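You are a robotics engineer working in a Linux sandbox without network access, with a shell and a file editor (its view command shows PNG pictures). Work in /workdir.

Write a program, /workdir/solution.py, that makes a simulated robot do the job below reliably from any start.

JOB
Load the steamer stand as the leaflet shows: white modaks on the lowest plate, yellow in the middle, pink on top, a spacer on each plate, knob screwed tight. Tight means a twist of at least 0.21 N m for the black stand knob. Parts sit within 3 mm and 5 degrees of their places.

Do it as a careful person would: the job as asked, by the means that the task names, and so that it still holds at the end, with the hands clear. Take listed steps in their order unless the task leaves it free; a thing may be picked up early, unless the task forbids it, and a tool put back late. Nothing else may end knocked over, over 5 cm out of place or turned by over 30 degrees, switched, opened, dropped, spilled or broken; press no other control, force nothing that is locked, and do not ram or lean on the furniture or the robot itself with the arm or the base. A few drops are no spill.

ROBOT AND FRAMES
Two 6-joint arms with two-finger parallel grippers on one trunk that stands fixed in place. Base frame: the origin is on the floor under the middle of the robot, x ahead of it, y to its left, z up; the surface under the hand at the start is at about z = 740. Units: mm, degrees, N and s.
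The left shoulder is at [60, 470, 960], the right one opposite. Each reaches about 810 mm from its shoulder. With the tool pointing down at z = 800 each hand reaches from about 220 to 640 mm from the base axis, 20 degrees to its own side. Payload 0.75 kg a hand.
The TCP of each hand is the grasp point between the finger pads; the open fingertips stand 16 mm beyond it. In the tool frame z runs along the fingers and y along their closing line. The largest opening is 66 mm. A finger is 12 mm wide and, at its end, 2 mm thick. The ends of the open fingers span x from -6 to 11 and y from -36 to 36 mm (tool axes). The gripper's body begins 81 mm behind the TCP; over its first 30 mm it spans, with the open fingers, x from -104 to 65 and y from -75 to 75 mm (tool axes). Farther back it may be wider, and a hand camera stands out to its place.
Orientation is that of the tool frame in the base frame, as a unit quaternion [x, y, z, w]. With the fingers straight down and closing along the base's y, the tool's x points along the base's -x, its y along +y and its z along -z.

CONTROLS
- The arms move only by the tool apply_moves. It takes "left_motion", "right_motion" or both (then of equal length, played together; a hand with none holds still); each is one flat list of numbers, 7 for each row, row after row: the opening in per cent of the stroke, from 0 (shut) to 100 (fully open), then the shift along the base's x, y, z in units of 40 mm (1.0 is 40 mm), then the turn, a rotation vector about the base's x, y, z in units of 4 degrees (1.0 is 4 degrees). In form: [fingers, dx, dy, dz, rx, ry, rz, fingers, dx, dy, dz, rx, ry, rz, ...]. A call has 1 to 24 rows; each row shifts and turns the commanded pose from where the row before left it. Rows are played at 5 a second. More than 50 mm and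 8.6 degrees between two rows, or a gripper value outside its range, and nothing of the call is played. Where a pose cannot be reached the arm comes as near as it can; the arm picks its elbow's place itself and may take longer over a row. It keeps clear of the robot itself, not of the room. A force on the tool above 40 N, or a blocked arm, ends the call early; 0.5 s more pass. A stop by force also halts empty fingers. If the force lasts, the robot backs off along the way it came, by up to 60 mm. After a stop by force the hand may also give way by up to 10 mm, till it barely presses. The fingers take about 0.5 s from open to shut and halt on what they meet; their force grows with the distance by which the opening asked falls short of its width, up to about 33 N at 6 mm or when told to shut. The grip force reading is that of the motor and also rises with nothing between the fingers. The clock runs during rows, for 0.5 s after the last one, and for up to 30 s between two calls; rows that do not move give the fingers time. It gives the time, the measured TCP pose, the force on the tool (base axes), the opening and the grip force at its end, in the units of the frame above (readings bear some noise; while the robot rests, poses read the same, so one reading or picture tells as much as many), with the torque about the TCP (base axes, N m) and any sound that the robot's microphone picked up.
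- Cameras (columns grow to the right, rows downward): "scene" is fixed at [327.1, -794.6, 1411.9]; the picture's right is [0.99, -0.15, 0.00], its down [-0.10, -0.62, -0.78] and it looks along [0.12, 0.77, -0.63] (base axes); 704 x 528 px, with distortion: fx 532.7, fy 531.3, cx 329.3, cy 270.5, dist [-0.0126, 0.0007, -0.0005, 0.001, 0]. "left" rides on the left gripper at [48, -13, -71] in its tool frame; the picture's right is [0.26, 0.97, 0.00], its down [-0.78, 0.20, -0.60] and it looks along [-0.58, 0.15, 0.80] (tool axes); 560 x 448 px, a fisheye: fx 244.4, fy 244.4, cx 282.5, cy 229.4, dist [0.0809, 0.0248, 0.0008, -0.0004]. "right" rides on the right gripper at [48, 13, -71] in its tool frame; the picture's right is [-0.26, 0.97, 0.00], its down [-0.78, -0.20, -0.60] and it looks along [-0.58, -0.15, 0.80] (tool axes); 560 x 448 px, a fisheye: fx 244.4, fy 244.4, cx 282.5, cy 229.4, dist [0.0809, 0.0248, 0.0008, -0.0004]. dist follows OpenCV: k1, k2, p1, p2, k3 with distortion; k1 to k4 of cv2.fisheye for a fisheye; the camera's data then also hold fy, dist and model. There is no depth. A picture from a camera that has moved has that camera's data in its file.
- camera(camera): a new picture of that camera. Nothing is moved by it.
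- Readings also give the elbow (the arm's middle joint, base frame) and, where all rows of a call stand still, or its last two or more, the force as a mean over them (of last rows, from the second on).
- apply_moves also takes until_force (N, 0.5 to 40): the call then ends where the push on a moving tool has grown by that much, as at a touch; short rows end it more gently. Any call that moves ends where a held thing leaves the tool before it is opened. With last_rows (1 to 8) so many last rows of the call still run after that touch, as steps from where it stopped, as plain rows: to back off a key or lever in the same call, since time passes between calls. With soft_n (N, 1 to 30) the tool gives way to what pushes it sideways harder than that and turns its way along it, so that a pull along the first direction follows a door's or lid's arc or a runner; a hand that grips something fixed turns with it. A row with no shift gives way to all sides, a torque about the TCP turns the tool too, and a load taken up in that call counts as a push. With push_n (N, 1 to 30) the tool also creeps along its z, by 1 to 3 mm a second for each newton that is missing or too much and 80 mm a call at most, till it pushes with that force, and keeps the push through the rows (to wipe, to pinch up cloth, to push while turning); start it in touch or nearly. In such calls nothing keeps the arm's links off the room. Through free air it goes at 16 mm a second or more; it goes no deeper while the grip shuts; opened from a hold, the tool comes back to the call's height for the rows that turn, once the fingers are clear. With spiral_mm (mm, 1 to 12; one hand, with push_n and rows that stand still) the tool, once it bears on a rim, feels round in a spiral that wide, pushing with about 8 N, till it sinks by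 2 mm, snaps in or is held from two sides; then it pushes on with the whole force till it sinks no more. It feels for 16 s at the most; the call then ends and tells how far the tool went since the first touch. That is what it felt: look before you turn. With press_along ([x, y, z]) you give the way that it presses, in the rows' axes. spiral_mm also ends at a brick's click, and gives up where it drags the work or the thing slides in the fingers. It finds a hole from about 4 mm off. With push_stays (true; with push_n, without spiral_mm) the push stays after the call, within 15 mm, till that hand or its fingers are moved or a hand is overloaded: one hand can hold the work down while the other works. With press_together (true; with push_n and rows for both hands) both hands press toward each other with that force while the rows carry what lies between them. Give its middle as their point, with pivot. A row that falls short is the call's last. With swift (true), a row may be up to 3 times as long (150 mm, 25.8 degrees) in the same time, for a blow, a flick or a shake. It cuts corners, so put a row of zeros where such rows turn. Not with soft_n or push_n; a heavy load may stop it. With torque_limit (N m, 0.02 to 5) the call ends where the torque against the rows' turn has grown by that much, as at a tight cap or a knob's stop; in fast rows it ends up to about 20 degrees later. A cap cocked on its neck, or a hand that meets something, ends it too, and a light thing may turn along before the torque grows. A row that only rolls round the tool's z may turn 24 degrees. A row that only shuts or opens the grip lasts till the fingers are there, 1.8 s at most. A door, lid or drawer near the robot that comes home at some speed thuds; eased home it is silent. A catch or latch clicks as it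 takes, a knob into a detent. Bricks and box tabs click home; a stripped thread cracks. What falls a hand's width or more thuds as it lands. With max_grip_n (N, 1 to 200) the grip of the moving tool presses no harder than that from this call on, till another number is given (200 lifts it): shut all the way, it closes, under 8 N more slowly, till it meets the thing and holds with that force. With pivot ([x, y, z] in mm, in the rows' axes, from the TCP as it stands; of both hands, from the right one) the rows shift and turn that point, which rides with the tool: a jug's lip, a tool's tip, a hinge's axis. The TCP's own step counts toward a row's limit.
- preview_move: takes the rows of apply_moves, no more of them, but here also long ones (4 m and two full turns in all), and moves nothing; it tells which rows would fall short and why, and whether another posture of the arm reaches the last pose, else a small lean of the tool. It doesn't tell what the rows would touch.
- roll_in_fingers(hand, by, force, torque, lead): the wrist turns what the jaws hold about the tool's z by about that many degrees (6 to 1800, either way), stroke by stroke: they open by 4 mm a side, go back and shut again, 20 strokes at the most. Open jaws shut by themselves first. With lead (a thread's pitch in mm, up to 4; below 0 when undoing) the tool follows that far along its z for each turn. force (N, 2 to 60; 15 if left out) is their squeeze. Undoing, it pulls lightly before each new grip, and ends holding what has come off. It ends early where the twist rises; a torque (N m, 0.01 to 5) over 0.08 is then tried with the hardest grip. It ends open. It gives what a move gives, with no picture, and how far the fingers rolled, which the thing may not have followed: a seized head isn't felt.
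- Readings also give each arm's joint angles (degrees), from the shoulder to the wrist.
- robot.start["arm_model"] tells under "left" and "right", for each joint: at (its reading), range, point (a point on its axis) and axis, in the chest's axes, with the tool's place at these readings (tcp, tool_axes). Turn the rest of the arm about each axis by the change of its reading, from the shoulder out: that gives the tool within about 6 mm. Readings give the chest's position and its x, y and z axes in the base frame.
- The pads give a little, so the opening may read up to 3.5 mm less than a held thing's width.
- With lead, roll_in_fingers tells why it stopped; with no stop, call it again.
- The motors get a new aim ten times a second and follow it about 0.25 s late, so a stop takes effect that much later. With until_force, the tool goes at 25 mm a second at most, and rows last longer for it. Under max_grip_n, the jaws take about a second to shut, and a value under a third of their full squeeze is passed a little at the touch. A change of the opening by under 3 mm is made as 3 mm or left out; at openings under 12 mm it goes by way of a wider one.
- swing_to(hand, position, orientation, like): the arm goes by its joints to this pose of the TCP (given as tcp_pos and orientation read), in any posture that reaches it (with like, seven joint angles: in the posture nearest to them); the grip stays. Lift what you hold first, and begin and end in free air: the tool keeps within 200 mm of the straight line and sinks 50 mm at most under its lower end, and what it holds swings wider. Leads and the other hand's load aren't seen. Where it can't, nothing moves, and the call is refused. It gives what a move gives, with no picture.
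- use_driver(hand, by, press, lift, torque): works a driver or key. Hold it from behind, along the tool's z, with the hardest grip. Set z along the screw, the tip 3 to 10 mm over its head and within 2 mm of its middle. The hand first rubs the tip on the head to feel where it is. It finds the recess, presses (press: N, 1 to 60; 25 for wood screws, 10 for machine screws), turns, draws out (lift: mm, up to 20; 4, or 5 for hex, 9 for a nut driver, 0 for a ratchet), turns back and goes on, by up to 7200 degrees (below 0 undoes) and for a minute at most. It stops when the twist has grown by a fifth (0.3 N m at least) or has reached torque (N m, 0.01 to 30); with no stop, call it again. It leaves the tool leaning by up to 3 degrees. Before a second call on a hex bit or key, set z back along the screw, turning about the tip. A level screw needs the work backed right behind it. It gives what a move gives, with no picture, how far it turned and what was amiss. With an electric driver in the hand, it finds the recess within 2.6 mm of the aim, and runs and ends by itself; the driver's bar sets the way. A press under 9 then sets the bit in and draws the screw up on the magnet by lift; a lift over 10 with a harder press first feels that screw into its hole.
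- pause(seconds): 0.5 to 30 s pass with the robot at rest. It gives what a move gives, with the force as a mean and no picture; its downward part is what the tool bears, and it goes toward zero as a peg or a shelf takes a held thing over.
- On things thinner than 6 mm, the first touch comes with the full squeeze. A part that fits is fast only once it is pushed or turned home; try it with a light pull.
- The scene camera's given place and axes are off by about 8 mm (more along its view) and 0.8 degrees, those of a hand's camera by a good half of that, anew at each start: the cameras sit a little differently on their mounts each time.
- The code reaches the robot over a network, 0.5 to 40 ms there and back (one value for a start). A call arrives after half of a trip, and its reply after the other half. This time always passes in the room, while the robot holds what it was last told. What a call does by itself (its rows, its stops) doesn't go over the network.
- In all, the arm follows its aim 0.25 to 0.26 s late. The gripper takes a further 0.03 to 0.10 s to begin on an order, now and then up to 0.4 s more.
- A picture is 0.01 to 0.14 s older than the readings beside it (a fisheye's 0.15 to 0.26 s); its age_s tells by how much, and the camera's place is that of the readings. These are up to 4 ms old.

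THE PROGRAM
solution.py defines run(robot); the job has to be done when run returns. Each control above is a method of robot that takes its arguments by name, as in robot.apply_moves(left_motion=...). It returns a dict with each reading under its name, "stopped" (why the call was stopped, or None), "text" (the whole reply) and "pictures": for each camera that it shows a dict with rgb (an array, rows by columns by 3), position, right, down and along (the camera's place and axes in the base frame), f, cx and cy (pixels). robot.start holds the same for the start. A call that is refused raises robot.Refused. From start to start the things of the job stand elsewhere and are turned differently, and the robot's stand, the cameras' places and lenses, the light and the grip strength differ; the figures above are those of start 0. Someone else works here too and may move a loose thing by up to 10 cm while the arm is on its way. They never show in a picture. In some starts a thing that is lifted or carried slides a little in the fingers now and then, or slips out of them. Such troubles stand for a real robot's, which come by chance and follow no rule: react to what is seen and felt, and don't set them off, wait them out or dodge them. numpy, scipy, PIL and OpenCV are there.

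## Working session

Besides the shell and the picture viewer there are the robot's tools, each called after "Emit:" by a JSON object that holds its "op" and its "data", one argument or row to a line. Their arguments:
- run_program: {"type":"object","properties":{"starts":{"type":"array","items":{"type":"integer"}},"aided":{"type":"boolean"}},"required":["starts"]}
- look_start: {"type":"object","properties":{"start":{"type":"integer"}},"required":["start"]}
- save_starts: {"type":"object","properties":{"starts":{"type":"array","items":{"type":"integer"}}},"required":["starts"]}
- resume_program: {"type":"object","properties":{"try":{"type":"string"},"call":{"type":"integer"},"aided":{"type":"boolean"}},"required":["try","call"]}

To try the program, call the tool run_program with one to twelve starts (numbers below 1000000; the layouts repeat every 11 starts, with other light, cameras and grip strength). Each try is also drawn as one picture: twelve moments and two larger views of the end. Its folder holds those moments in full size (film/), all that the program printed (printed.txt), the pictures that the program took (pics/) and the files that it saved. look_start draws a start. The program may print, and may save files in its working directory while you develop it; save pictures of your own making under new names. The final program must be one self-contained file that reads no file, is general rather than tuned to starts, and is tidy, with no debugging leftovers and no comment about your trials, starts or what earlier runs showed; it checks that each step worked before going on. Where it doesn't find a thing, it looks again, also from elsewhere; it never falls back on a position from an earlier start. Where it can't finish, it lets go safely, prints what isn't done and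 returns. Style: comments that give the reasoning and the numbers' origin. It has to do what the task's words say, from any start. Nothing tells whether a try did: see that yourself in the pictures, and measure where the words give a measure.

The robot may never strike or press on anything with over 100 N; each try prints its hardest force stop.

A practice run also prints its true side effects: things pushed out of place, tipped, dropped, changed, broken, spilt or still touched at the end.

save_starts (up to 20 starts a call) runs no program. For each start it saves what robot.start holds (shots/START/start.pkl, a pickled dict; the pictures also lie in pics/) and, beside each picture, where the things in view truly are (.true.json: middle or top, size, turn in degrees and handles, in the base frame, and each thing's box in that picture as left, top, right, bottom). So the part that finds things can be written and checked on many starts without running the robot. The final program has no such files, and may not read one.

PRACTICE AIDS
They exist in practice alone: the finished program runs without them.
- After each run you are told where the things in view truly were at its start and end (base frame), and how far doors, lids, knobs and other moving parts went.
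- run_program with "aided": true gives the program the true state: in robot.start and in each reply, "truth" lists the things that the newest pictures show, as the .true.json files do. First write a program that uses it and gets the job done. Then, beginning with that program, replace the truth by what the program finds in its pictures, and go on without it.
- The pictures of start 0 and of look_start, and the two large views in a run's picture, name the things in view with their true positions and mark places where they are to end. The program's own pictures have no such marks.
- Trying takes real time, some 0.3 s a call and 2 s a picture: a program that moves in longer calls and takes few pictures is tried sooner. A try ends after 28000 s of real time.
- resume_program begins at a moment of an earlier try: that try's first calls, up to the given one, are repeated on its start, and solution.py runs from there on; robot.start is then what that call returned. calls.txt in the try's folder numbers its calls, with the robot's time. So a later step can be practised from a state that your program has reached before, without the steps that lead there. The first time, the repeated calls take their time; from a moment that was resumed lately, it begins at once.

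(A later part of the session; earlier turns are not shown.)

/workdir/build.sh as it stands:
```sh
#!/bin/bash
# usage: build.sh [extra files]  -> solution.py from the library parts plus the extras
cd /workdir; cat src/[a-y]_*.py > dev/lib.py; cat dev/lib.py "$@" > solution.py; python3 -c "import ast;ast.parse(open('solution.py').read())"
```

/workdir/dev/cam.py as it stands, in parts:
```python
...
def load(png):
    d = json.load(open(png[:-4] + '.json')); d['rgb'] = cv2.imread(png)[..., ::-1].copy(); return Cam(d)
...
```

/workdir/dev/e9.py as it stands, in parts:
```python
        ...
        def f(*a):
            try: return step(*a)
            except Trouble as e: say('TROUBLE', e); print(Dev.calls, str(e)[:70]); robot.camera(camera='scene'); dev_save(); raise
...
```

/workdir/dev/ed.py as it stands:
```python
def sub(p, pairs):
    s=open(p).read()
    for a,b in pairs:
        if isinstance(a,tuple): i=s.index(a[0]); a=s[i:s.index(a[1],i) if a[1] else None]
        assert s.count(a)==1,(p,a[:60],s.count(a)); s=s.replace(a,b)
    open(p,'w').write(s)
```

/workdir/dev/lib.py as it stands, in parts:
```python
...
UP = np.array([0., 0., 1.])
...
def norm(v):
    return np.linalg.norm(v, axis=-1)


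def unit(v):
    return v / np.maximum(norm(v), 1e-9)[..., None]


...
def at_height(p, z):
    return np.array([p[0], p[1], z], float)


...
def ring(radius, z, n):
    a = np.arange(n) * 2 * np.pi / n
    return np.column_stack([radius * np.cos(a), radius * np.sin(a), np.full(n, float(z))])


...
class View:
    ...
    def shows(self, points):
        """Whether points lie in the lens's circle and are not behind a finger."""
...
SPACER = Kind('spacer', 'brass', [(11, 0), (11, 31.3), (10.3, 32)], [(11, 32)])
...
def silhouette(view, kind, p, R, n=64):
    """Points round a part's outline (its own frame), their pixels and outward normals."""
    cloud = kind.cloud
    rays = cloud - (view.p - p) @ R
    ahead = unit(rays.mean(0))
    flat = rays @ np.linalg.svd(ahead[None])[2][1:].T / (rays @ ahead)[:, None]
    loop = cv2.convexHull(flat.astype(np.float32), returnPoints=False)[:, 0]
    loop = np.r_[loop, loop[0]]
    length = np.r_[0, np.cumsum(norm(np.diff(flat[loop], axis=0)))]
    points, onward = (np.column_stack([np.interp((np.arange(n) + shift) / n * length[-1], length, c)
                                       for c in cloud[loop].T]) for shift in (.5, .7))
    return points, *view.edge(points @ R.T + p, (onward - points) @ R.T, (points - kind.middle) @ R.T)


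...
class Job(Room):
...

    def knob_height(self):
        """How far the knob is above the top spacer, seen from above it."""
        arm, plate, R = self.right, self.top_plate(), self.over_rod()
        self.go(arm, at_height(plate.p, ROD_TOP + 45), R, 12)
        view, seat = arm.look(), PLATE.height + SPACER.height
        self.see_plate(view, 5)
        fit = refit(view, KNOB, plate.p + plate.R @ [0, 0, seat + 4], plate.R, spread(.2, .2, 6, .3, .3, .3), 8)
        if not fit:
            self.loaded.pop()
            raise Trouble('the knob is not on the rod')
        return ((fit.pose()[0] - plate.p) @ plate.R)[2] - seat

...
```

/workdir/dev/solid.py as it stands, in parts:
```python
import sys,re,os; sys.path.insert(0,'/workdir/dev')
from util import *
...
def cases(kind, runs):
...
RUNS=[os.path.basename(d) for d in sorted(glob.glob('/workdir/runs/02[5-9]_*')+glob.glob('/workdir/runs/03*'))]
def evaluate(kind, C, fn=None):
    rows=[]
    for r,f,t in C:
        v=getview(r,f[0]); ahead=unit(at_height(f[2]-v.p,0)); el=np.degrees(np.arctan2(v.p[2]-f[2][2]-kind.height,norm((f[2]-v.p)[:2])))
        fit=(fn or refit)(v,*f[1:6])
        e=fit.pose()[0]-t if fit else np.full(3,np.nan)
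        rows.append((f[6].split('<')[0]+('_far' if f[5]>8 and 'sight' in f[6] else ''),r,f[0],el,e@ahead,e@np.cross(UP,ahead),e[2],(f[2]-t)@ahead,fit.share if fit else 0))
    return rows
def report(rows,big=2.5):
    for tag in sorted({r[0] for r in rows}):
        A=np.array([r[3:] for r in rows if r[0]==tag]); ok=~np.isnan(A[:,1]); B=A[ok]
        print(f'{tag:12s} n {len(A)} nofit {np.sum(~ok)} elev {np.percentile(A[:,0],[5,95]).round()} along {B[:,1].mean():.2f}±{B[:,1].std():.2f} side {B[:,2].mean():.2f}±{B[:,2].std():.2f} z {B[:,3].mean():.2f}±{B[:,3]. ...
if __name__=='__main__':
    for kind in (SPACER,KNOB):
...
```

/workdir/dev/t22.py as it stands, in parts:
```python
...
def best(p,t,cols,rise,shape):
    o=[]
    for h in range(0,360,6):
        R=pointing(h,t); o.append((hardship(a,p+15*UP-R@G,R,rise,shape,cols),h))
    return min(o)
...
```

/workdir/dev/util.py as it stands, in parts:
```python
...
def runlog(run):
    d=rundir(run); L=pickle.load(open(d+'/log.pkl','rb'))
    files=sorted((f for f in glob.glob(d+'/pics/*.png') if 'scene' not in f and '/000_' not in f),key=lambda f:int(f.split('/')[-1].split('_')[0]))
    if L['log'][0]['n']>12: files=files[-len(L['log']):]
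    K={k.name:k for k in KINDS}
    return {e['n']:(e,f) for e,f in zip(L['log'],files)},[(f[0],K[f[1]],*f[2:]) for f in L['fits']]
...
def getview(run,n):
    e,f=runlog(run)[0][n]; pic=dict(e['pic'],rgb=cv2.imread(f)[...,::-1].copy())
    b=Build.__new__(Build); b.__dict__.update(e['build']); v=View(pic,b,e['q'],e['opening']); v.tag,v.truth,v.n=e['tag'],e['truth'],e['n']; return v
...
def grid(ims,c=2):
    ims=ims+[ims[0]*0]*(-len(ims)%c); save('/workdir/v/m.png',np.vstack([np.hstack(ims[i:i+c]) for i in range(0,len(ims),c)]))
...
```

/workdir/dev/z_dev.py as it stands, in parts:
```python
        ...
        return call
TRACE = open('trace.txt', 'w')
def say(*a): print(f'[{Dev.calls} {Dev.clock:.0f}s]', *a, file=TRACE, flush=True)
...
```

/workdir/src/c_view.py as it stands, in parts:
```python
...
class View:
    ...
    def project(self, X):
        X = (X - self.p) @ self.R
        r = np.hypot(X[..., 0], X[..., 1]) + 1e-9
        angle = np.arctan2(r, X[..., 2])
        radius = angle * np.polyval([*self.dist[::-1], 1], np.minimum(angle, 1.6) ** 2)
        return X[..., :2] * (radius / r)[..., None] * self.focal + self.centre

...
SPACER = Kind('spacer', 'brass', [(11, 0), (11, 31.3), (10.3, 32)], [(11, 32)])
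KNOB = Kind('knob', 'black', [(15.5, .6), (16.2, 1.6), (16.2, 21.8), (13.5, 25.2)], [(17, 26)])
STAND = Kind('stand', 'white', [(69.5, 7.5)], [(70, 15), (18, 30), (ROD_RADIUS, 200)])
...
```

View /workdir/v/m.png

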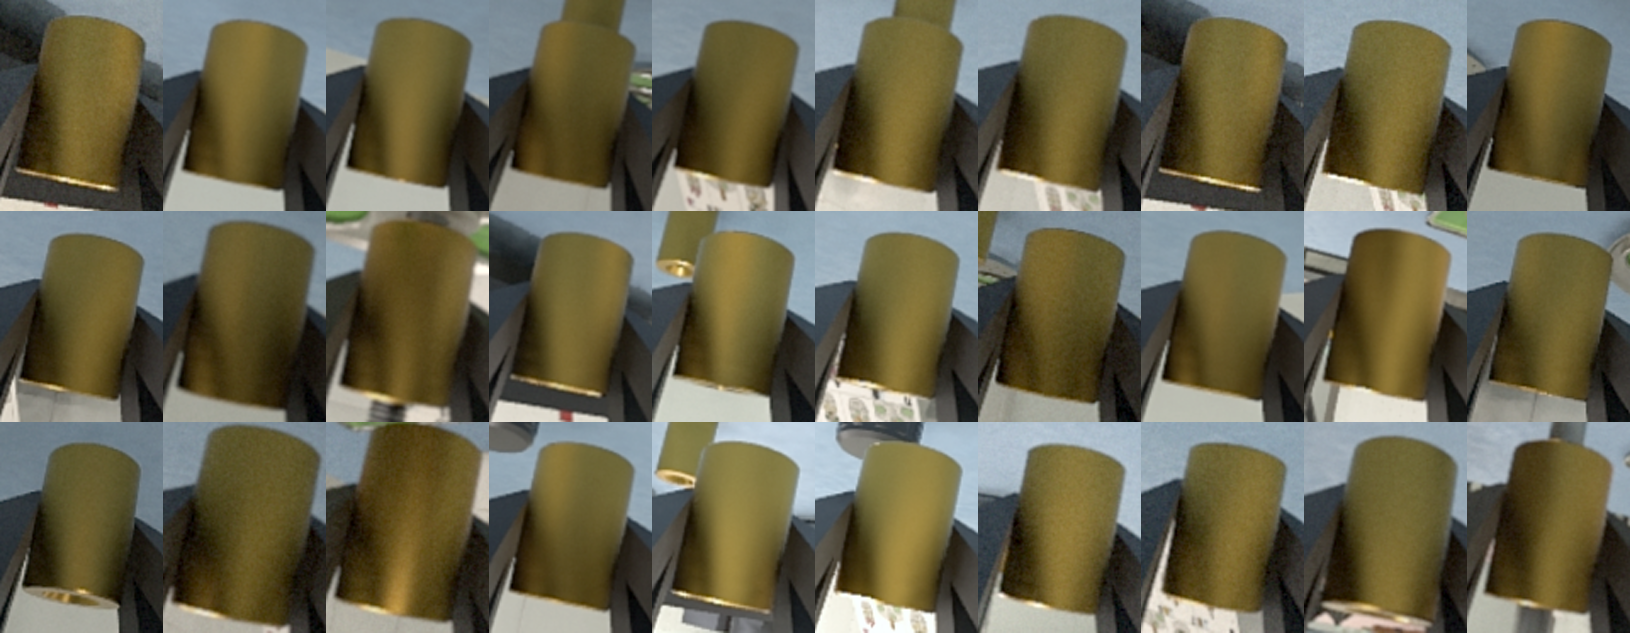

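```bash
cd /workdir && cat > /tmp/e.py <<'E'
import sys; sys.path.insert(0,'dev')
from ed import sub
sub('src/c_view.py',[
('''    """Points round a part's outline (its own frame), their pixels and outward normals."""
    cloud = kind.cloud
    rays = cloud - (view.p - p) @ R
    ahead = unit(rays.mean(0))
    flat = rays @ np.linalg.svd(ahead[None])[2][1:].T / (rays @ ahead)[:, None]
    loop = cv2.convexHull(flat.astype(np.float32), returnPoints=False)[:, 0]
    loop = np.r_[loop, loop[0]]
    length = np.r_[0, np.cumsum(norm(np.diff(flat[loop], axis=0)))]
''','''    """Points round a part's outline (its own frame), their pixels and outward normals. In a flat
    view a spacer's top is a glaring sliver; its near rim is then the edge that shows."""
    cloud, eye = kind.cloud, (view.p - p) @ R
    near_rim = kind is SPACER and eye[2] - kind.height < .25 * norm(eye[:2])
    if near_rim:
        cloud = cloud[cloud[:, 2] < kind.height]
    rays = cloud - eye
    ahead = unit(rays.mean(0))
    flat = rays @ np.linalg.svd(ahead[None])[2][1:].T / (rays @ ahead)[:, None]
    loop = cv2.convexHull(flat.astype(np.float32), returnPoints=False)[:, 0]
    loop = np.r_[loop, loop[0]]
    length = np.r_[0, np.cumsum(norm(np.diff(flat[loop], axis=0)))]
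    if near_rim:
        back = unit(at_height(eye, 0))
        cloud = cloud - 2 * np.outer(np.minimum(cloud @ back, 0) * (cloud[:, 2] > kind.middle[2]), back)
''')])
E
python3 /tmp/e.py; ./build.sh; cat > /tmp/t.py <<'E'
import sys; sys.path.insert(0,'dev')
from solid import *
import lib
rng=np.random.default_rng(0)
C=cases(SPACER,RUNS)
C=[(r,(f[0],f[1],t+rng.normal(0,.7,3)*[1,1,.5] if 'sight' not in f[6] or f[5]<8 else f[2],*f[3:]),t) for r,f,t in C]
for out in ([(11,0),(11,31.3),(10.3,32)],[(10.3,0),(11,.7),(11,31.3),(10.3,32)],[(10.3,0),(11,.7),(11,31),(10.3,32)]):
    SPACER.cloud=np.vstack([ring(r,z,48) for r,z in out]); print(out); rows=evaluate(SPACER,C); report(rows)
    print([(r[1][1:],r[2],r[0][:5],round(r[3]),float(round(r[4],1))) for r in rows if abs(r[4])>2.8][:20])
E
python3 /tmp/t.py
```

```text
[(11, 0), (11, 31.3), (10.3, 32)]
check_hold   n 176 nofit 3 elev [-3.  5.] along -0.58±0.70 side 0.26±0.69 z 0.33±0.50 prior -0.01±0.69 share 0.65 big 0
see_seated   n 49 nofit 0 elev [19. 28.] along -0.49±0.85 side 0.09±0.90 z 0.42±0.51 prior -0.20±0.72 share 0.71 big 2
sight        n 63 nofit 0 elev [-4.  6.] along -0.92±0.81 side 0.34±0.93 z 0.21±0.49 prior 0.02±0.70 share 0.73 big 4
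sight_far    n 51 nofit 0 elev [26. 33.] along -0.61±0.82 side 0.36±1.01 z 0.07±0.31 prior 0.07±0.85 share 0.55 big 1
[('26_start3', 139, 'sight', 0, -3.5), ('28_start17', 594, 'see_s', 23, -2.9)]
[(10.3, 0), (11, 0.7), (11, 31.3), (10.3, 32)]
check_hold   n 176 nofit 5 elev [-3.  5.] along -0.85±0.77 side 0.28±0.66 z 0.10±0.56 prior -0.00±0.69 share 0.64 big 1
see_seated   n 49 nofit 0 elev [19. 28.] along -1.81±0.79 side 0.13±0.91 z 0.82±0.45 prior -0.20±0.72 share 0.67 big 5
sight        n 63 nofit 2 elev [-4.  6.] along -1.64±0.76 side 0.35±0.93 z 0.16±0.38 prior 0.03±0.70 share 0.68 big 6
sight_far    n 51 nofit 0 elev [26. 33.] along -1.82±0.79 side 0.38±0.98 z 0.64±0.40 prior 0.07±0.85 share 0.45 big 8
[('25_start3', 128, 'sight', 28, -4.1), ('25_start3', 131, 'sight', -1, -3.0), ('25_start3', 133, 'sight', -1, -3.7), ('25_start3', 362, 'see_s', 21, -2.9), ('26_start3', 136, 'sight', 28, -3.9), ('26_start3', 139, 'sight', 0, -3.3), ('26_start3', 437, 'sight', -1, -3.5), ('26_start3', 456, 'see_s', 23, -3.2), ('27_start15', 131, 'sight', 26, -2.8), ('27_start18', 194, 'check', 1, -3.0), ('27_start18', 208, 'see_s', 21, -4.0), ('27_start18', 370, 'see_s', 21, -4.5), ('28_start17', 129, 'sight', 27, -3.0), ('28_start17', 315, 'sight', 28, -3.3), ('28_start17', 318, 'sight', -1, -3.8), ('28_start17', 572, 'sight', 28, -3.0), ('28_start17', 594, 'see_s', 23, -3.4)]
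[(10.3, 0), (11, 0.7), (11, 31), (10.3, 32)]
check_hold   n 176 nofit 8 elev [-3.  5.] along -0.89±0.85 side 0.25±0.65 z 0.21±0.61 prior -0.02±0.69 share 0.60 big 4
see_seated   n 49 nofit 0 elev [19. 28.] along -1.93±0.88 side 0.15±0.91 z 0.89±0.49 prior -0.20±0.72 share 0.66 big 8
sight        n 63 nofit 0 elev [-4.  6.] along -2.02±0.74 side 0.32±0.91 z 0.36±0.39 prior 0.02±0.70 share 0.64 big 14
sight_far    n 51 nofit 0 elev [26. 33.] along -1.86±0.78 side 0.39±0.97 z 0.67±0.42 prior 0.07±0.85 share 0.46 big 9
[('25_start3', 128, 'sight', 28, -4.2), ('25_start3', 131, 'sight', -1, -3.3), ('25_start3', 133, 'sight', -1, -3.3), ('25_start3', 151, 'see_s', 23, -3.6), ('25_start3', 362, 'see_s', 21, -2.9), ('26_start10', 259, 'sight', -1, -2.9), ('26_start3', 136, 'sight', 28, -3.7), ('26_start3', 139, 'sight', 0, -3.5), ('26_start3', 437, 'sight', -1, -3.4), ('26_start3', 456, 'see_s', 23, -4.3), ('26_start5', 300, 'sight', 8, -3.0), ('27_start17', 134, 'sight', 28, -3.0), ('27_start17', 325, 'sight', -1, -2.8), ('27_start18', 194, 'check', 1, -3.4), ('27_start18', 208, 'see_s', 21, -4.3), ('27_start18', 370, 'see_s', 21, -3.5), ('28_start17', 129, 'sight', 27, -3.2), ('28_start17', 315, 'sight', 28, -3.1), ('28_start17', 318, 'sight', -1, -3.5), ('28_start17', 572, 'sight', 28, -3.1)]
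```

```bash
cd /workdir && cat > /tmp/t.py <<'E'
import sys; sys.path.insert(0,'dev')
from solid import *
import lib
rng=np.random.default_rng(0)
C=cases(SPACER,RUNS)
C=[(r,(f[0],f[1],t+rng.normal(0,.7,3)*[1,1,.5] if 'sight' not in f[6] or f[5]<8 else f[2],*f[3:]),t) for r,f,t in C]
for out in ([(11,0),(11,31.6),(10.6,32)],[(11,0),(11,31.99)],[(11.1,0),(11.1,31.6),(10.6,32)]):
    SPACER.cloud=np.vstack([ring(r,z,48) for r,z in out]); print(out); rows=evaluate(SPACER,C); report(rows)
    print([(r[1][1:],r[2],r[0][:5],round(r[3]),float(round(r[4],1))) for r in rows if not abs(r[4])<2.8][:20])
E
python3 /tmp/t.py
```

```text
[(11, 0), (11, 31.6), (10.6, 32)]
check_hold   n 176 nofit 5 elev [-3.  5.] along -0.38±0.69 side 0.26±0.70 z 0.20±0.48 prior 0.00±0.69 share 0.67 big 0
see_seated   n 49 nofit 0 elev [19. 28.] along -0.08±0.93 side 0.11±0.91 z 0.12±0.50 prior -0.20±0.72 share 0.71 big 1
sight        n 63 nofit 0 elev [-4.  6.] along -0.25±0.86 side 0.35±0.93 z -0.05±0.48 prior 0.02±0.70 share 0.77 big 2
sight_far    n 51 nofit 0 elev [26. 33.] along -0.31±0.86 side 0.37±1.01 z -0.25±0.32 prior 0.07±0.85 share 0.56 big 0
[('25_start3', 133, 'sight', -1, -2.8), ('26_start5', 306, 'check', 8, nan), ('27_start20', 116, 'check', -3, nan), ('27_start20', 448, 'check', -3, nan), ('28_start22', 285, 'check', -1, nan), ('28_start27', 369, 'check', 5, nan)]
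[(11, 0), (11, 31.99)]
check_hold   n 176 nofit 1 elev [-3.  5.] along -0.05±0.72 side 0.21±0.71 z 0.00±0.48 prior -0.00±0.69 share 0.66 big 0
see_seated   n 49 nofit 0 elev [19. 28.] along 0.42±0.93 side 0.10±0.90 z -0.28±0.49 prior -0.20±0.72 share 0.72 big 0
sight        n 63 nofit 0 elev [-4.  6.] along 0.70±0.98 side 0.34±0.93 z -0.41±0.50 prior 0.02±0.70 share 0.78 big 1
sight_far    n 51 nofit 0 elev [26. 33.] along 0.21±0.82 side 0.35±1.00 z -0.67±0.34 prior 0.07±0.85 share 0.57 big 0
[('28_start27', 369, 'check', 5, nan)]
[(11.1, 0), (11.1, 31.6), (10.6, 32)]
check_hold   n 176 nofit 5 elev [-3.  5.] along -0.42±0.68 side 0.24±0.69 z 0.22±0.47 prior -0.01±0.69 share 0.64 big 0
see_seated   n 49 nofit 0 elev [19. 28.] along -0.24±0.85 side 0.11±0.92 z 0.23±0.54 prior -0.20±0.72 share 0.67 big 1
sight        n 63 nofit 0 elev [-4.  6.] along -0.54±0.78 side 0.34±0.93 z 0.03±0.49 prior 0.02±0.70 share 0.69 big 3
sight_far    n 51 nofit 0 elev [26. 33.] along -0.28±0.83 side 0.37±1.01 z -0.23±0.32 prior 0.07±0.85 share 0.50 big 0
[('25_start3', 131, 'sight', -1, -2.9), ('27_start20', 448, 'check', -3, nan), ('28_start22', 458, 'check', 0, nan), ('28_start27', 297, 'check', 5, nan), ('28_start27', 300, 'check', 1, nan), ('28_start27', 326, 'check', 4, nan)]
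```

```bash
cd /workdir && cat > /tmp/e.py <<'E'
import sys; sys.path.insert(0,'dev')
from ed import sub
sub('src/c_view.py',[
('''    near_rim = kind is SPACER and eye[2] - kind.height < .25 * norm(eye[:2])
    if near_rim:
        cloud = cloud[cloud[:, 2] < kind.height]
''',''),
('''    if near_rim:
        back =''','''    if kind is SPACER and eye[2] - kind.height < .25 * norm(eye[:2]):
        back ='''),
("(cloud[:, 2] > kind.middle[2]), back)","(cloud[:, 2] > 0), back)"),
("[(11, 0), (11, 31.3), (10.3, 32)]","[(11, 0), (11, 32)]")])
E
python3 /tmp/e.py; ./build.sh; cat > dev/knob.py <<'E'
import sys; sys.path.insert(0,'/workdir/dev')
from solid import *
def knob_cases():
    C=[]
    for r in RUNS:
        try: L,F=runlog(r)
        except Exception: continue
        F=[f for f in F if f[1] is KNOB and f[0] in L]; ref=None; hs=[f for f in F if 'knob_height' in f[6]]
        for i,f in enumerate(F):
            tag=f[6].split('<')[0]
            if tag=='sight' and 'take' in f[6]:
                if f[5]>8: ref=at_height(f[2],740)
                C.append((r,(f[0],f[1],ref if f[5]>8 else ref+[0,0,0],np.eye(3),*f[4:]),ref))
            elif tag=='see_seated' and hs and 'put_on' in f[6] and 'knob_height' in F[min(i+1,len(F)-1)][6]: C.append((r,f,at_height(f[2],933)))
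            elif tag=='knob_height' and len(hs)==2: C.append((r,(*f[:6],'rest' if f is hs[0] else 'down'),f[2]+(3 if f is hs[0] else -4)*UP))
    return C
if __name__=='__main__':
    C=knob_cases()
    for out in eval(sys.argv[1]):
        KNOB.cloud=np.vstack([ring(r,z,48) for r,z in out]); print(out); rows=evaluate(KNOB,C); report(rows)
E
python3 dev/knob.py "[[(15.5,.6),(16.2,1.6),(16.2,21.8),(13.5,25.2)],[(15.8,0),(16.5,1),(16.5,22),(13.7,26)],[(16.5,0),(16.5,22.5),(13.7,26)],[(16.5,0),(16.5,24),(14.5,26)],[(16.5,0),(16.5,26)]]" | cut -c1-150; python3 - <<'E'
import sys; sys.path.insert(0,'/workdir/dev')
from knob import *
ims=[]
for r,f,t in knob_cases():
    if not r.startswith('028') and r not in('027_start11','027_start13'): continue
    if f[6].startswith('sight') and len([1 for i in ims if i[0]==(r,f[5]>8)]): continue
    if f[6]=='down': continue
    v=getview(r,f[0]); u=v.project(t+13*UP).astype(int); w=int(244/norm(t-v.p)*24); im=v.rgb[max(u[1]-w,0):u[1]+w,u[0]-w:u[0]+w].clip(0,255)
    ims.append(((r,f[5]>8),cv2.resize((255*(im/255)**.6).astype(np.uint8),(200,200),interpolation=cv2.INTER_CUBIC)))
grid([i[1] for i in ims][:24],8)
E
```

```text
[(15.5, 0.6), (16.2, 1.6), (16.2, 21.8), (13.5, 25.2)]
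down         n 9 nofit 0 elev [62. 65.] along -0.02±0.01 side 0.02±0.21 z 0.96±0.78 prior 0.00±0.00 share 0.70 big 0
rest         n 9 nofit 0 elev [61. 66.] along -0.01±0.02 side -0.10±0.20 z 1.35±0.86 prior 0.00±0.00 share 0.69 big 0
see_seated   n 13 nofit 0 elev [22. 24.] along -1.55±0.69 side 0.17±0.57 z 1.76±0.35 prior 0.00±0.00 share 0.68 big 2
sight        n 25 nofit 0 elev [1. 5.] along -0.61±0.61 side -0.09±0.91 z -0.89±0.57 prior 0.00±0.00 share 0.61 big 0
sight_far    n 15 nofit 0 elev [29. 32.] along -3.50±0.93 side -0.10±0.79 z 2.05±0.27 prior 0.00±0.00 share 0.71 big 13
[(15.8, 0), (16.5, 1), (16.5, 22), (13.7, 26)]
down         n 9 nofit 0 elev [62. 65.] along 0.01±0.02 side 0.02±0.23 z 0.95±0.76 prior 0.00±0.00 share 0.65 big 0
rest         n 9 nofit 0 elev [61. 66.] along 0.03±0.02 side -0.09±0.22 z 1.29±0.82 prior 0.00±0.00 share 0.71 big 0
see_seated   n 13 nofit 0 elev [22. 24.] along 0.44±0.57 side 0.16±0.60 z 0.60±0.25 prior 0.00±0.00 share 0.71 big 0
sight        n 25 nofit 1 elev [1. 5.] along -0.14±0.48 side -0.09±0.85 z -0.64±0.71 prior 0.00±0.00 share 0.64 big 0
sight_far    n 15 nofit 0 elev [29. 32.] along -1.19±0.70 side -0.07±0.82 z 0.23±0.23 prior 0.00±0.00 share 0.75 big 1
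[(16.5, 0), (16.5, 22.5), (13.7, 26)]
down         n 9 nofit 0 elev [62. 65.] along 0.03±0.01 side -0.02±0.23 z 0.77±0.78 prior 0.00±0.00 share 0.57 big 0
rest         n 9 nofit 0 elev [61. 66.] along 0.05±0.01 side -0.11±0.21 z 1.09±0.71 prior 0.00±0.00 share 0.61 big 0
see_seated   n 13 nofit 0 elev [22. 24.] along 1.37±0.58 side 0.16±0.62 z 0.36±0.28 prior 0.00±0.00 share 0.74 big 1
sight        n 25 nofit 0 elev [1. 5.] along 0.23±0.50 side -0.13±1.03 z -0.44±0.72 prior 0.00±0.00 share 0.60 big 0
sight_far    n 15 nofit 0 elev [29. 32.] along 0.27±0.67 side -0.10±0.84 z -0.51±0.33 prior 0.00±0.00 share 0.80 big 0
[(16.5, 0), (16.5, 24), (14.5, 26)]
down         n 9 nofit 1 elev [62. 65.] along 0.02±0.01 side -0.03±0.20 z -0.78±0.61 prior 0.00±0.00 share 0.49 big 0
rest         n 9 nofit 0 elev [61. 66.] along 0.05±0.01 side -0.06±0.20 z -0.32±0.58 prior 0.00±0.00 share 0.50 big 0
see_seated   n 13 nofit 0 elev [22. 24.] along 1.91±0.51 side 0.14±0.61 z -0.22±0.32 prior 0.00±0.00 share 0.73 big 1
sight        n 25 nofit 0 elev [1. 5.] along 0.24±0.65 side -0.18±0.95 z -0.68±0.85 prior 0.00±0.00 share 0.61 big 0
sight_far    n 15 nofit 0 elev [29. 32.] along 1.00±1.33 side -0.17±0.86 z -1.45±0.63 prior 0.00±0.00 share 0.80 big 2
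[(16.5, 0), (16.5, 26)]
down         n 9 nofit 0 elev [62. 65.] along 0.01±0.02 side 0.00±0.19 z -2.74±0.65 prior 0.00±0.00 share 0.47 big 0
rest         n 9 nofit 0 elev [61. 66.] along 0.03±0.02 side -0.05±0.18 z -2.44±0.45 prior 0.00±0.00 share 0.48 big 0
see_seated   n 13 nofit 0 elev [22. 24.] along 2.15±0.96 side 0.11±0.61 z -0.96±0.31 prior 0.00±0.00 share 0.61 big 5
sight        n 25 nofit 0 elev [1. 5.] along 0.10±0.49 side -0.19±0.95 z -0.81±0.95 prior 0.00±0.00 share 0.58 big 0
sight_far    n 15 nofit 0 elev [29. 32.] along 0.71±1.50 side 0.14±1.06 z -1.94±1.00 prior 0.00±0.00 share 0.55 big 3
```

View /workdir/v/m.png

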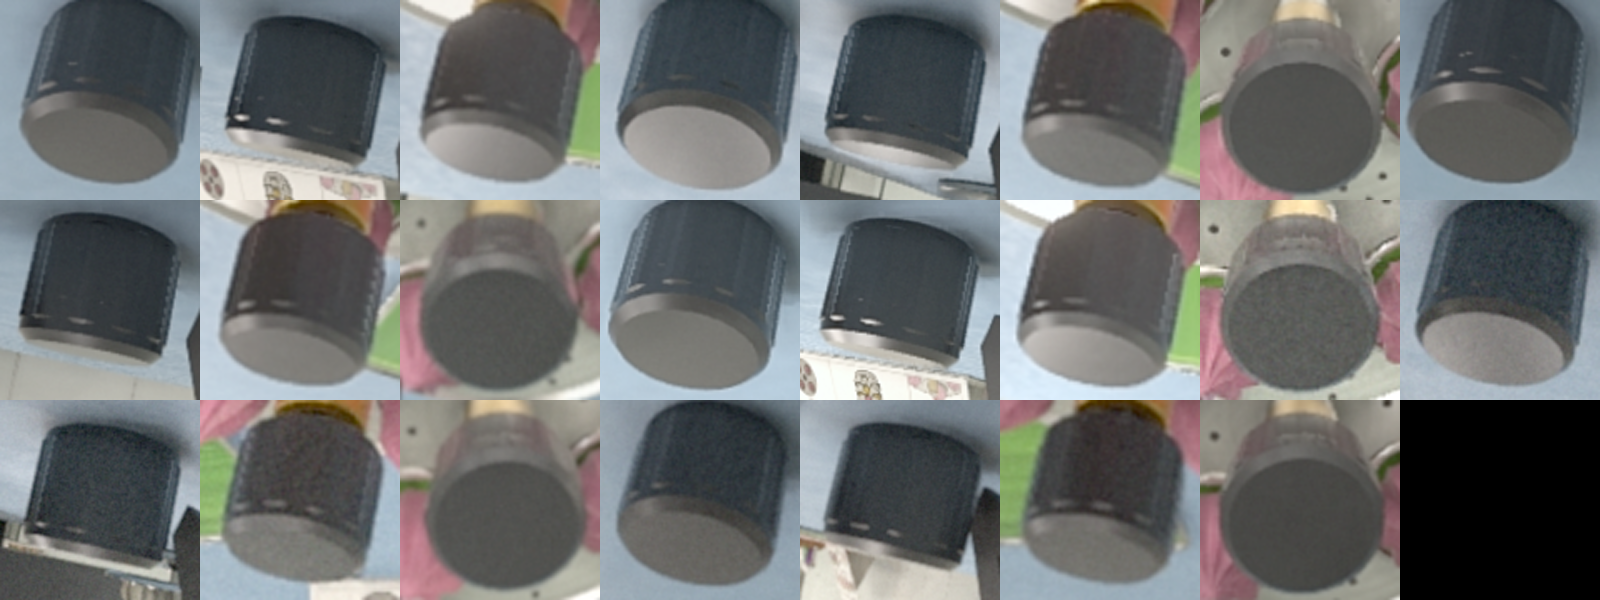

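```bash
cd /workdir && cat > /tmp/e.py <<'E'
import sys; sys.path.insert(0,'dev')
from ed import sub
sub('src/c_view.py',[
('''In a flat
    view a spacer's top is a glaring sliver; its near rim is then the edge that shows."""
    cloud, eye = kind.cloud, (view.p - p) @ R
''','''In a flat
    view the top of a spacer or knob is a glaring sliver; the near rim of its side then shows best."""
    cloud, eye = kind.cloud, (view.p - p) @ R
    near_rim = kind in (SPACER, KNOB) and eye[2] - kind.height < .25 * norm(eye[:2])
    if near_rim:
        cloud = cloud[norm(cloud[:, :2]) > kind.radius - 1]
'''),
('''    if kind is SPACER and eye[2] - kind.height < .25 * norm(eye[:2]):
''','''    if near_rim:
'''),
("(cloud[:, 2] > 0), back)","(cloud[:, 2] > kind.middle[2]), back)"),
("[(15.5, .6), (16.2, 1.6), (16.2, 21.8), (13.5, 25.2)]","[(16, 0), (16.5, 1), (16.5, 22), (16, 23.5), (13.7, 26)]")])
E
python3 /tmp/e.py; ./build.sh; python3 dev/knob.py "[[(16,0),(16.5,1),(16.5,22),(16,23.5),(13.7,26)],[(16,0),(16.5,1),(16.5,22),(16,23),(13.5,26)],[(16,0),(16.5,2),(16.5,21),(16,23),(13.7,26)],[(16,0),(16.4,2),(16.4,21),(16,24),(14,26)]]" | cut -c1-150 | sed 's/prior.*share/share/'
```

```text
[(16, 0), (16.5, 1), (16.5, 22), (16, 23.5), (13.7, 26)]
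down         n 9 nofit 0 elev [62. 65.] along 0.02±0.02 side -0.00±0.21 z 0.54±0.80 share 0.62 big 0
rest         n 9 nofit 0 elev [61. 66.] along 0.03±0.01 side -0.10±0.23 z 0.84±0.77 share 0.63 big 0
see_seated   n 13 nofit 0 elev [22. 24.] along 0.83±0.49 side 0.15±0.58 z 0.46±0.26 share 0.74 big 0
sight        n 25 nofit 0 elev [1. 5.] along -0.19±0.46 side -0.17±0.97 z 0.00±0.32 share 0.73 big 0
sight_far    n 15 nofit 0 elev [28. 32.] along -0.75±0.64 side -0.11±0.83 z -0.03±0.29 share 0.80 big 0
[(16, 0), (16.5, 1), (16.5, 22), (16, 23), (13.5, 26)]
down         n 9 nofit 0 elev [62. 65.] along 0.01±0.02 side 0.00±0.24 z 0.84±0.75 share 0.66 big 0
rest         n 9 nofit 0 elev [61. 66.] along 0.03±0.02 side -0.09±0.22 z 1.21±0.82 share 0.71 big 0
see_seated   n 13 nofit 0 elev [22. 24.] along 0.65±0.51 side 0.14±0.60 z 0.65±0.30 share 0.75 big 0
sight        n 25 nofit 0 elev [1. 5.] along -0.42±0.69 side -0.20±0.90 z 0.09±0.50 share 0.64 big 0
sight_far    n 15 nofit 0 elev [28. 32.] along -1.05±0.67 side -0.09±0.83 z 0.28±0.25 share 0.77 big 1
[(16, 0), (16.5, 2), (16.5, 21), (16, 23), (13.7, 26)]
down         n 9 nofit 0 elev [62. 65.] along 0.00±0.01 side -0.02±0.22 z 0.72±0.80 share 0.70 big 0
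rest         n 9 nofit 0 elev [61. 66.] along 0.02±0.02 side -0.11±0.25 z 1.04±0.79 share 0.75 big 0
see_seated   n 13 nofit 0 elev [22. 24.] along 0.69±0.49 side 0.15±0.59 z 0.56±0.29 share 0.76 big 0
sight        n 25 nofit 0 elev [1. 5.] along -0.61±0.61 side -0.19±0.92 z 0.25±0.42 share 0.64 big 0
sight_far    n 15 nofit 0 elev [28. 32.] along -0.89±0.68 side -0.12±0.81 z 0.09±0.28 share 0.79 big 1
[(16, 0), (16.4, 2), (16.4, 21), (16, 24), (14, 26)]
down         n 9 nofit 0 elev [62. 65.] along 0.01±0.02 side -0.05±0.22 z -0.07±0.77 share 0.67 big 0
rest         n 9 nofit 0 elev [61. 66.] along 0.02±0.02 side -0.11±0.23 z 0.23±0.77 share 0.73 big 0
see_seated   n 13 nofit 0 elev [22. 24.] along 1.25±0.46 side 0.14±0.60 z 0.14±0.30 share 0.81 big 0
sight        n 25 nofit 0 elev [1. 5.] along -0.02±0.42 side -0.17±0.94 z -0.19±0.29 share 0.81 big 0
sight_far    n 15 nofit 0 elev [28. 32.] along -0.15±0.66 side -0.14±0.84 z -0.61±0.32 share 0.84 big 0
```

```bash
cd /workdir && awk -F'[][ ]' '$2>=536 && $2<=600' runs/028_start27/trace.txt | cut -c1-200 | head -30;  awk -F'[][ ]' '$2>=775 && $2<=798' runs/028_start27/trace.txt | grep -E "settle|take left" | cut -c1-200; grep -A12 draw_in runs/028_start*/trace.txt | cut -c1-210 | cut -d/ -f2- | sed 's/trace.txt//' | grep -vE "rod|locate" | head -40
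```

```text
[537 1144s]    settle True 1 [-0.6 -0.8 -1.  -0.3  0.6 -0.2]
[538 1144s]    sight<take yellow modak [ 627.8 -263.9  744.5] lean 1.0 d [ 0.7 -0.5 -0.4  0.3  0.7 -0.2] seen 1.00 share 0.69 fill 0.98 | est-true [-1.7  1.7  0.5] tilt 0
[539 1147s]    shut 35.2 3.5 q [ 23.  54.  63. -15.  49.  44.]
[541 1150s]    check_hold<take yellow modak [ 627.3 -262.1  787.7] lean 2.9 d [ 0.4 -0.1 -1.1  1.1  1.4 -1.2] seen 0.80 share 0.71 fill 0.99 hold [ 6.8 -0.  23. ] | est-true [-1.2  1.5 -0.3] tilt 0
[543 1155s]    check_hold<carry_modak yellow modak [327.4 -71.2 874.6] lean 0.6 d [ 0.3  0.4 -0.3 -0.2  0.3 -0.1] seen 0.80 share 0.56 fill 0.98 hold [ 6.6 -0.1 23.5] | est-true [-0.7  2.5 -0.4] tilt 
[543 1155s]    see_plate<carry_modak plate [315.5 -23.9 821.8] lean 0.7 d [-1.1 -0.4 -0.5 -0.1  0.3  0. ] holes 12 | est-true [-2.2  0.9 -0.2] tilt 0
[545 1158s]    check_hold<carry_modak yellow modak [326.2 -73.1 831.7] lean 0.9 d [-0.3 -0.4  0.5  0.6 -0.7 -0. ] seen 0.80 share 0.70 fill 0.99 hold [ 6.8 -0.1 22.8] | est-true [-0.9  2.6 -0.3] tilt 
[545 1158s]    see_plate<carry_modak plate [316.  -23.1 821.6] lean 2.7 d [ 0.5  0.8 -0.2  1.8  1.8 -0.2] holes 8 | est-true [-1.7  1.7 -0.4] tilt 0
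[551 1167s]    settle True 6 [-0.3 -0.4 -0.1 -0.7  0.4  0.5]
[555 1173s]    see_plate<carry_modak plate [315.7 -24.  822.2] lean 0.4 d [-0.2 -0.9  0.6 -1.6 -2.   0.4] holes 15 | est-true [-2.   0.8  0.2] tilt 0
[555 1173s]    see_modak<carry_modak yellow modak [324.9 -73.  826.3] lean 0.7 d [-0.9  0.  -0.1 -0.2  0.3 22.8] seen 1.00 share 0.60 fill 1.00 | est-true [-2.2  0.7  0.3] tilt 0
[555 1173s]  -> placed [-0.1 -1.6 -0.1] True TRUE [-0.2 -1.4  0. ] tilt 0
[556 1178s] CHECKPOINT 7 MB 307 cpu 51
[556 1178s] thread plate 
[556 1178s] locate_rod h-90 t52
[558 1183s]    rod 1.90 at -14
[560 1186s]    rod 2.07 at 6
[562 1189s]    rod 2.34 at 25
[562 1189s]  -> locate_rod [317.8 -23.1 740. ]
[562 1189s] take left plate [712.1 293.1 740. ] h-40 t52
[566 1197s]    sight<take plate NO FIT [712.1 293.1 740. ] | est-true [-24.8  63.8   0. ] tilt 0
[566 1197s] TROUBLE the plate is not where it was
[567 1197s] recover
[570 1207s] search left
[579 1226s] thread plate 
[579 1226s] locate_rod h-90 t52
[581 1231s]    rod 0.24 at -12
[583 1234s]    rod 0.15 at 6
[585 1237s]    rod -0.46 at 26
[585 1237s]  -> locate_rod [317.9 -24.2 740. ]
[777 1613s] take left knob [454.6 407.8 740. ] h-85 t52
[786 1631s]    settle False 4 [ 6.8 -1.8  4.6 -0.8 -2.  -3.4]
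[791 1639s]    settle False 4 [ 6.   0.   2.2 -0.  -1.8 -1.3]
[796 1645s]    settle False 4 [ 2.1 -0.4  1.5 -0.  -0.7 -2.6]
028_start17/:[497 1038s] draw_in plate [689.8  70.6 740. ] 
028_start17/:[500 1044s]    sight<draw_in plate [690.7  70.6 740.1] lean 0.2 d [ 0.9 -0.   0.1 -0.1 -0.2  0.1] holes 23 | est-true [0.7 0.3 0.1] tilt 0
028_start17/-[501 1046s]    shut 0.0 23.3 q [-38.  55.  58.  35.  37. -42.]
028_start17/-[503 1052s]    sink 13.0 [-1.2  1.2 -8.6] F [-7.2, 4.9, 3.3]
028_start17/-[506 1061s] search left
028_start17/:[514 1077s] draw_in plate [689.1  70.4 740. ] 
028_start17/:[517 1084s]    sight<draw_in plate [690.1  71.4 740.3] lean 0.2 d [ 1.   1.1  0.3 -0.  -0.2  0.2] holes 23 | est-true [0.1 1.2 0.3] tilt 0
028_start17/-[518 1086s]    shut 0.0 22.9 q [-37.  55.  59.  35.  37. -43.]
028_start17/-[520 1092s]    sink 16.0 [-0.7 -0.1 -9.1] F [4.7, -3.4, 1.0]
028_start17/-[523 1101s] search left
028_start17/-[537 1129s] take left plate [636.6 103.8 740. ] h-47 t44
028_start17/-[540 1136s]    sight<take plate [635.4 103.7 740. ] lean 0.4 d [-1.2 -0.1 -0.  -0.4  0.1 -0.1] holes 16 | est-true [-1.2 -0.6 -0. ] tilt 0
028_start17/-[543 1143s]    settle True 2 [-0.2 -0.4 -0.6 -0.3 -0.3  0.1]
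028_start17/-[544 1143s]    sight<take plate [635.6 103.5 740.2] lean 0.5 d [ 0.2 -0.2  0.2 -0.1 -0.1 -0. ] holes 13 | est-true [-1.  -0.8  0.2] tilt 0
--
028_start24/:[614 1256s] draw_in plate [691.7 110.4 740. ] 
028_start24/:[617 1262s]    sight<draw_in plate [691.8 109.4 740.2] lean 0.0 d [ 0.1 -1.   0.2  0.   0.  -0.2] holes 23 | est-true [-0.3 -0.6  0.2] tilt 0
028_start24/-[618 1264s]    shut 0.0 25.4 q [-34.  53.  60.  23.  39. -41.]
028_start24/-[620 1270s]    sink 13.0 [-0.7  0.1 -4.6] F [-1.8, 0.5, 2.4]
028_start24/-[623 1278s] search left
028_start24/-[637 1305s] take left plate [649.3 133.3 740. ] h-44 t44
028_start24/-[640 1312s]    sight<take plate [648.6 132.7 740.1] lean 0.1 d [-0.7 -0.6  0.1 -0.   0.1 -0.2] holes 17 | est-true [-0.6  0.4  0.1] tilt 0
028_start24/-[644 1320s]    settle True 3 [ 0.2 -0.6  0.1 -0.1 -0.  -0.4]
028_start24/-[645 1320s]    sight<take plate [648.7 132.5 739.9] lean 0.2 d [ 0.1 -0.1 -0.3 -0.2  0.  -0.1] holes 12 | est-true [-0.5  0.2 -0.1] tilt 0
```

```bash
cd /workdir && python3 - <<'E'
import sys; sys.path.insert(0,'dev')
from util import *
np.set_printoptions(precision=1,suppress=True,linewidth=200)
M=pickle.load(open('runs/028_start27/log.pkl','rb'))['moves']
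for n,side,c,free,q0,path,k,q,bias,pl in M:
    if 778<=n<=796: print(n,c[:14],k,'aim',path[-1],'step',path[-1]-q0,'miss',path[-1]-q)
E
grep -E "^\[(779|78[0-9]) " runs/028_start27/trace.txt | grep '!!' | cut -c1-300
```

```text
780 sweep<go 23 aim [ 14.1  33.3 110.6 -58.9  64.2 138.4] step [ 70.7  20.8   5.9 -10.4  37.3  73.8] miss [ 0.1  0.8 -1.1 -1.8  1.7  3.6]
782 line<take 7 aim [ 14.6  39.8 109.4 -60.8  61.8 143.7] step [ 0.6  7.4 -2.3 -3.7 -0.7  8.8] miss [-0.   1.  -1.2 -1.6  1.5  3.3]
783 nudge<settle 4 aim [ 14.6  40.  110.6 -62.6  60.  144.6] step [ 0.   1.1  0.  -3.4 -0.3  4.3] miss [ 0.   0.8 -0.9 -1.6  1.3  3.2]
784 nudge<settle 4 aim [ 14.6  40.6 109.2 -61.   61.5 144.2] step [ 0.   1.5 -2.3  0.   2.8  2.7] miss [-0.   0.5 -1.1 -1.2  1.   2.8]
785 nudge<settle 4 aim [ 14.6  40.1 110.3 -62.2  60.4 144.5] step [ 0.   0.   0.  -2.4 -0.1  3.1] miss [ 0.   0.1 -0.7 -1.3  1.1  2.8]
786 nudge<settle 5 aim [ 14.7  40.  111.  -63.4  59.9 145.2] step [ 0.2  0.   0.  -2.5  0.6  3.5] miss [-0.1  0.1 -0.9 -0.8  0.9  2.1]
788 nudge<settle 4 aim [ 14.6  40.6 109.7 -61.5  61.  144.6] step [-0.2  0.7 -2.3  1.1  2.   1.5] miss [-0.1  0.4 -1.1 -0.8  0.6  2. ]
789 nudge<settle 4 aim [ 14.8  40.3 110.8 -63.1  60.1 145.3] step [ 0.   0.   0.  -2.3 -0.3  2.7] miss [ 0.   0.1 -0.4 -0.5  0.4  2. ]
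790 nudge<settle 2 aim [ 14.7  40.  111.2 -63.6  59.7 145.5] step [ 0.  -0.1  0.  -0.9  0.   2.2] miss [ 0.   0.6 -0.6 -0.4  0.2  1.7]
791 nudge<settle 2 aim [ 14.7  40.7 109.7 -61.8  61.1 144.8] step [ 0.   1.2 -2.   1.4  1.6  1.1] miss [-0.   0.1 -0.8 -0.5  0.2  1.6]
793 nudge<settle 3 aim [ 14.8  40.6 110.5 -62.7  60.9 145.6] step [ 0.   0.   0.  -1.4  0.   2.3] miss [ 0.   0.1 -0.3 -0.2  0.3  1.6]
794 nudge<settle 2 aim [ 14.8  40.4 110.8 -62.9  60.7 145.6] step [ 0.  -0.2  0.  -0.4  0.   1.6] miss [-0.   0.3 -0.4  0.1  0.4  1.3]
795 nudge<settle 1 aim [ 14.8  40.1 111.2 -63.2  60.2 145.7] step [ 0.   0.   0.  -0.3  0.   1.3] miss [ 0.  -0.  -0.  -0.3 -0.   1.3]
796 nudge<settle 1 aim [ 14.8  40.1 111.2 -63.3  60.1 145.7] step [ 0.   0.   0.  -0.3 -0.1  1.3] miss [-0.  -0.  -0.4  0.1  0.4  0.9]
```

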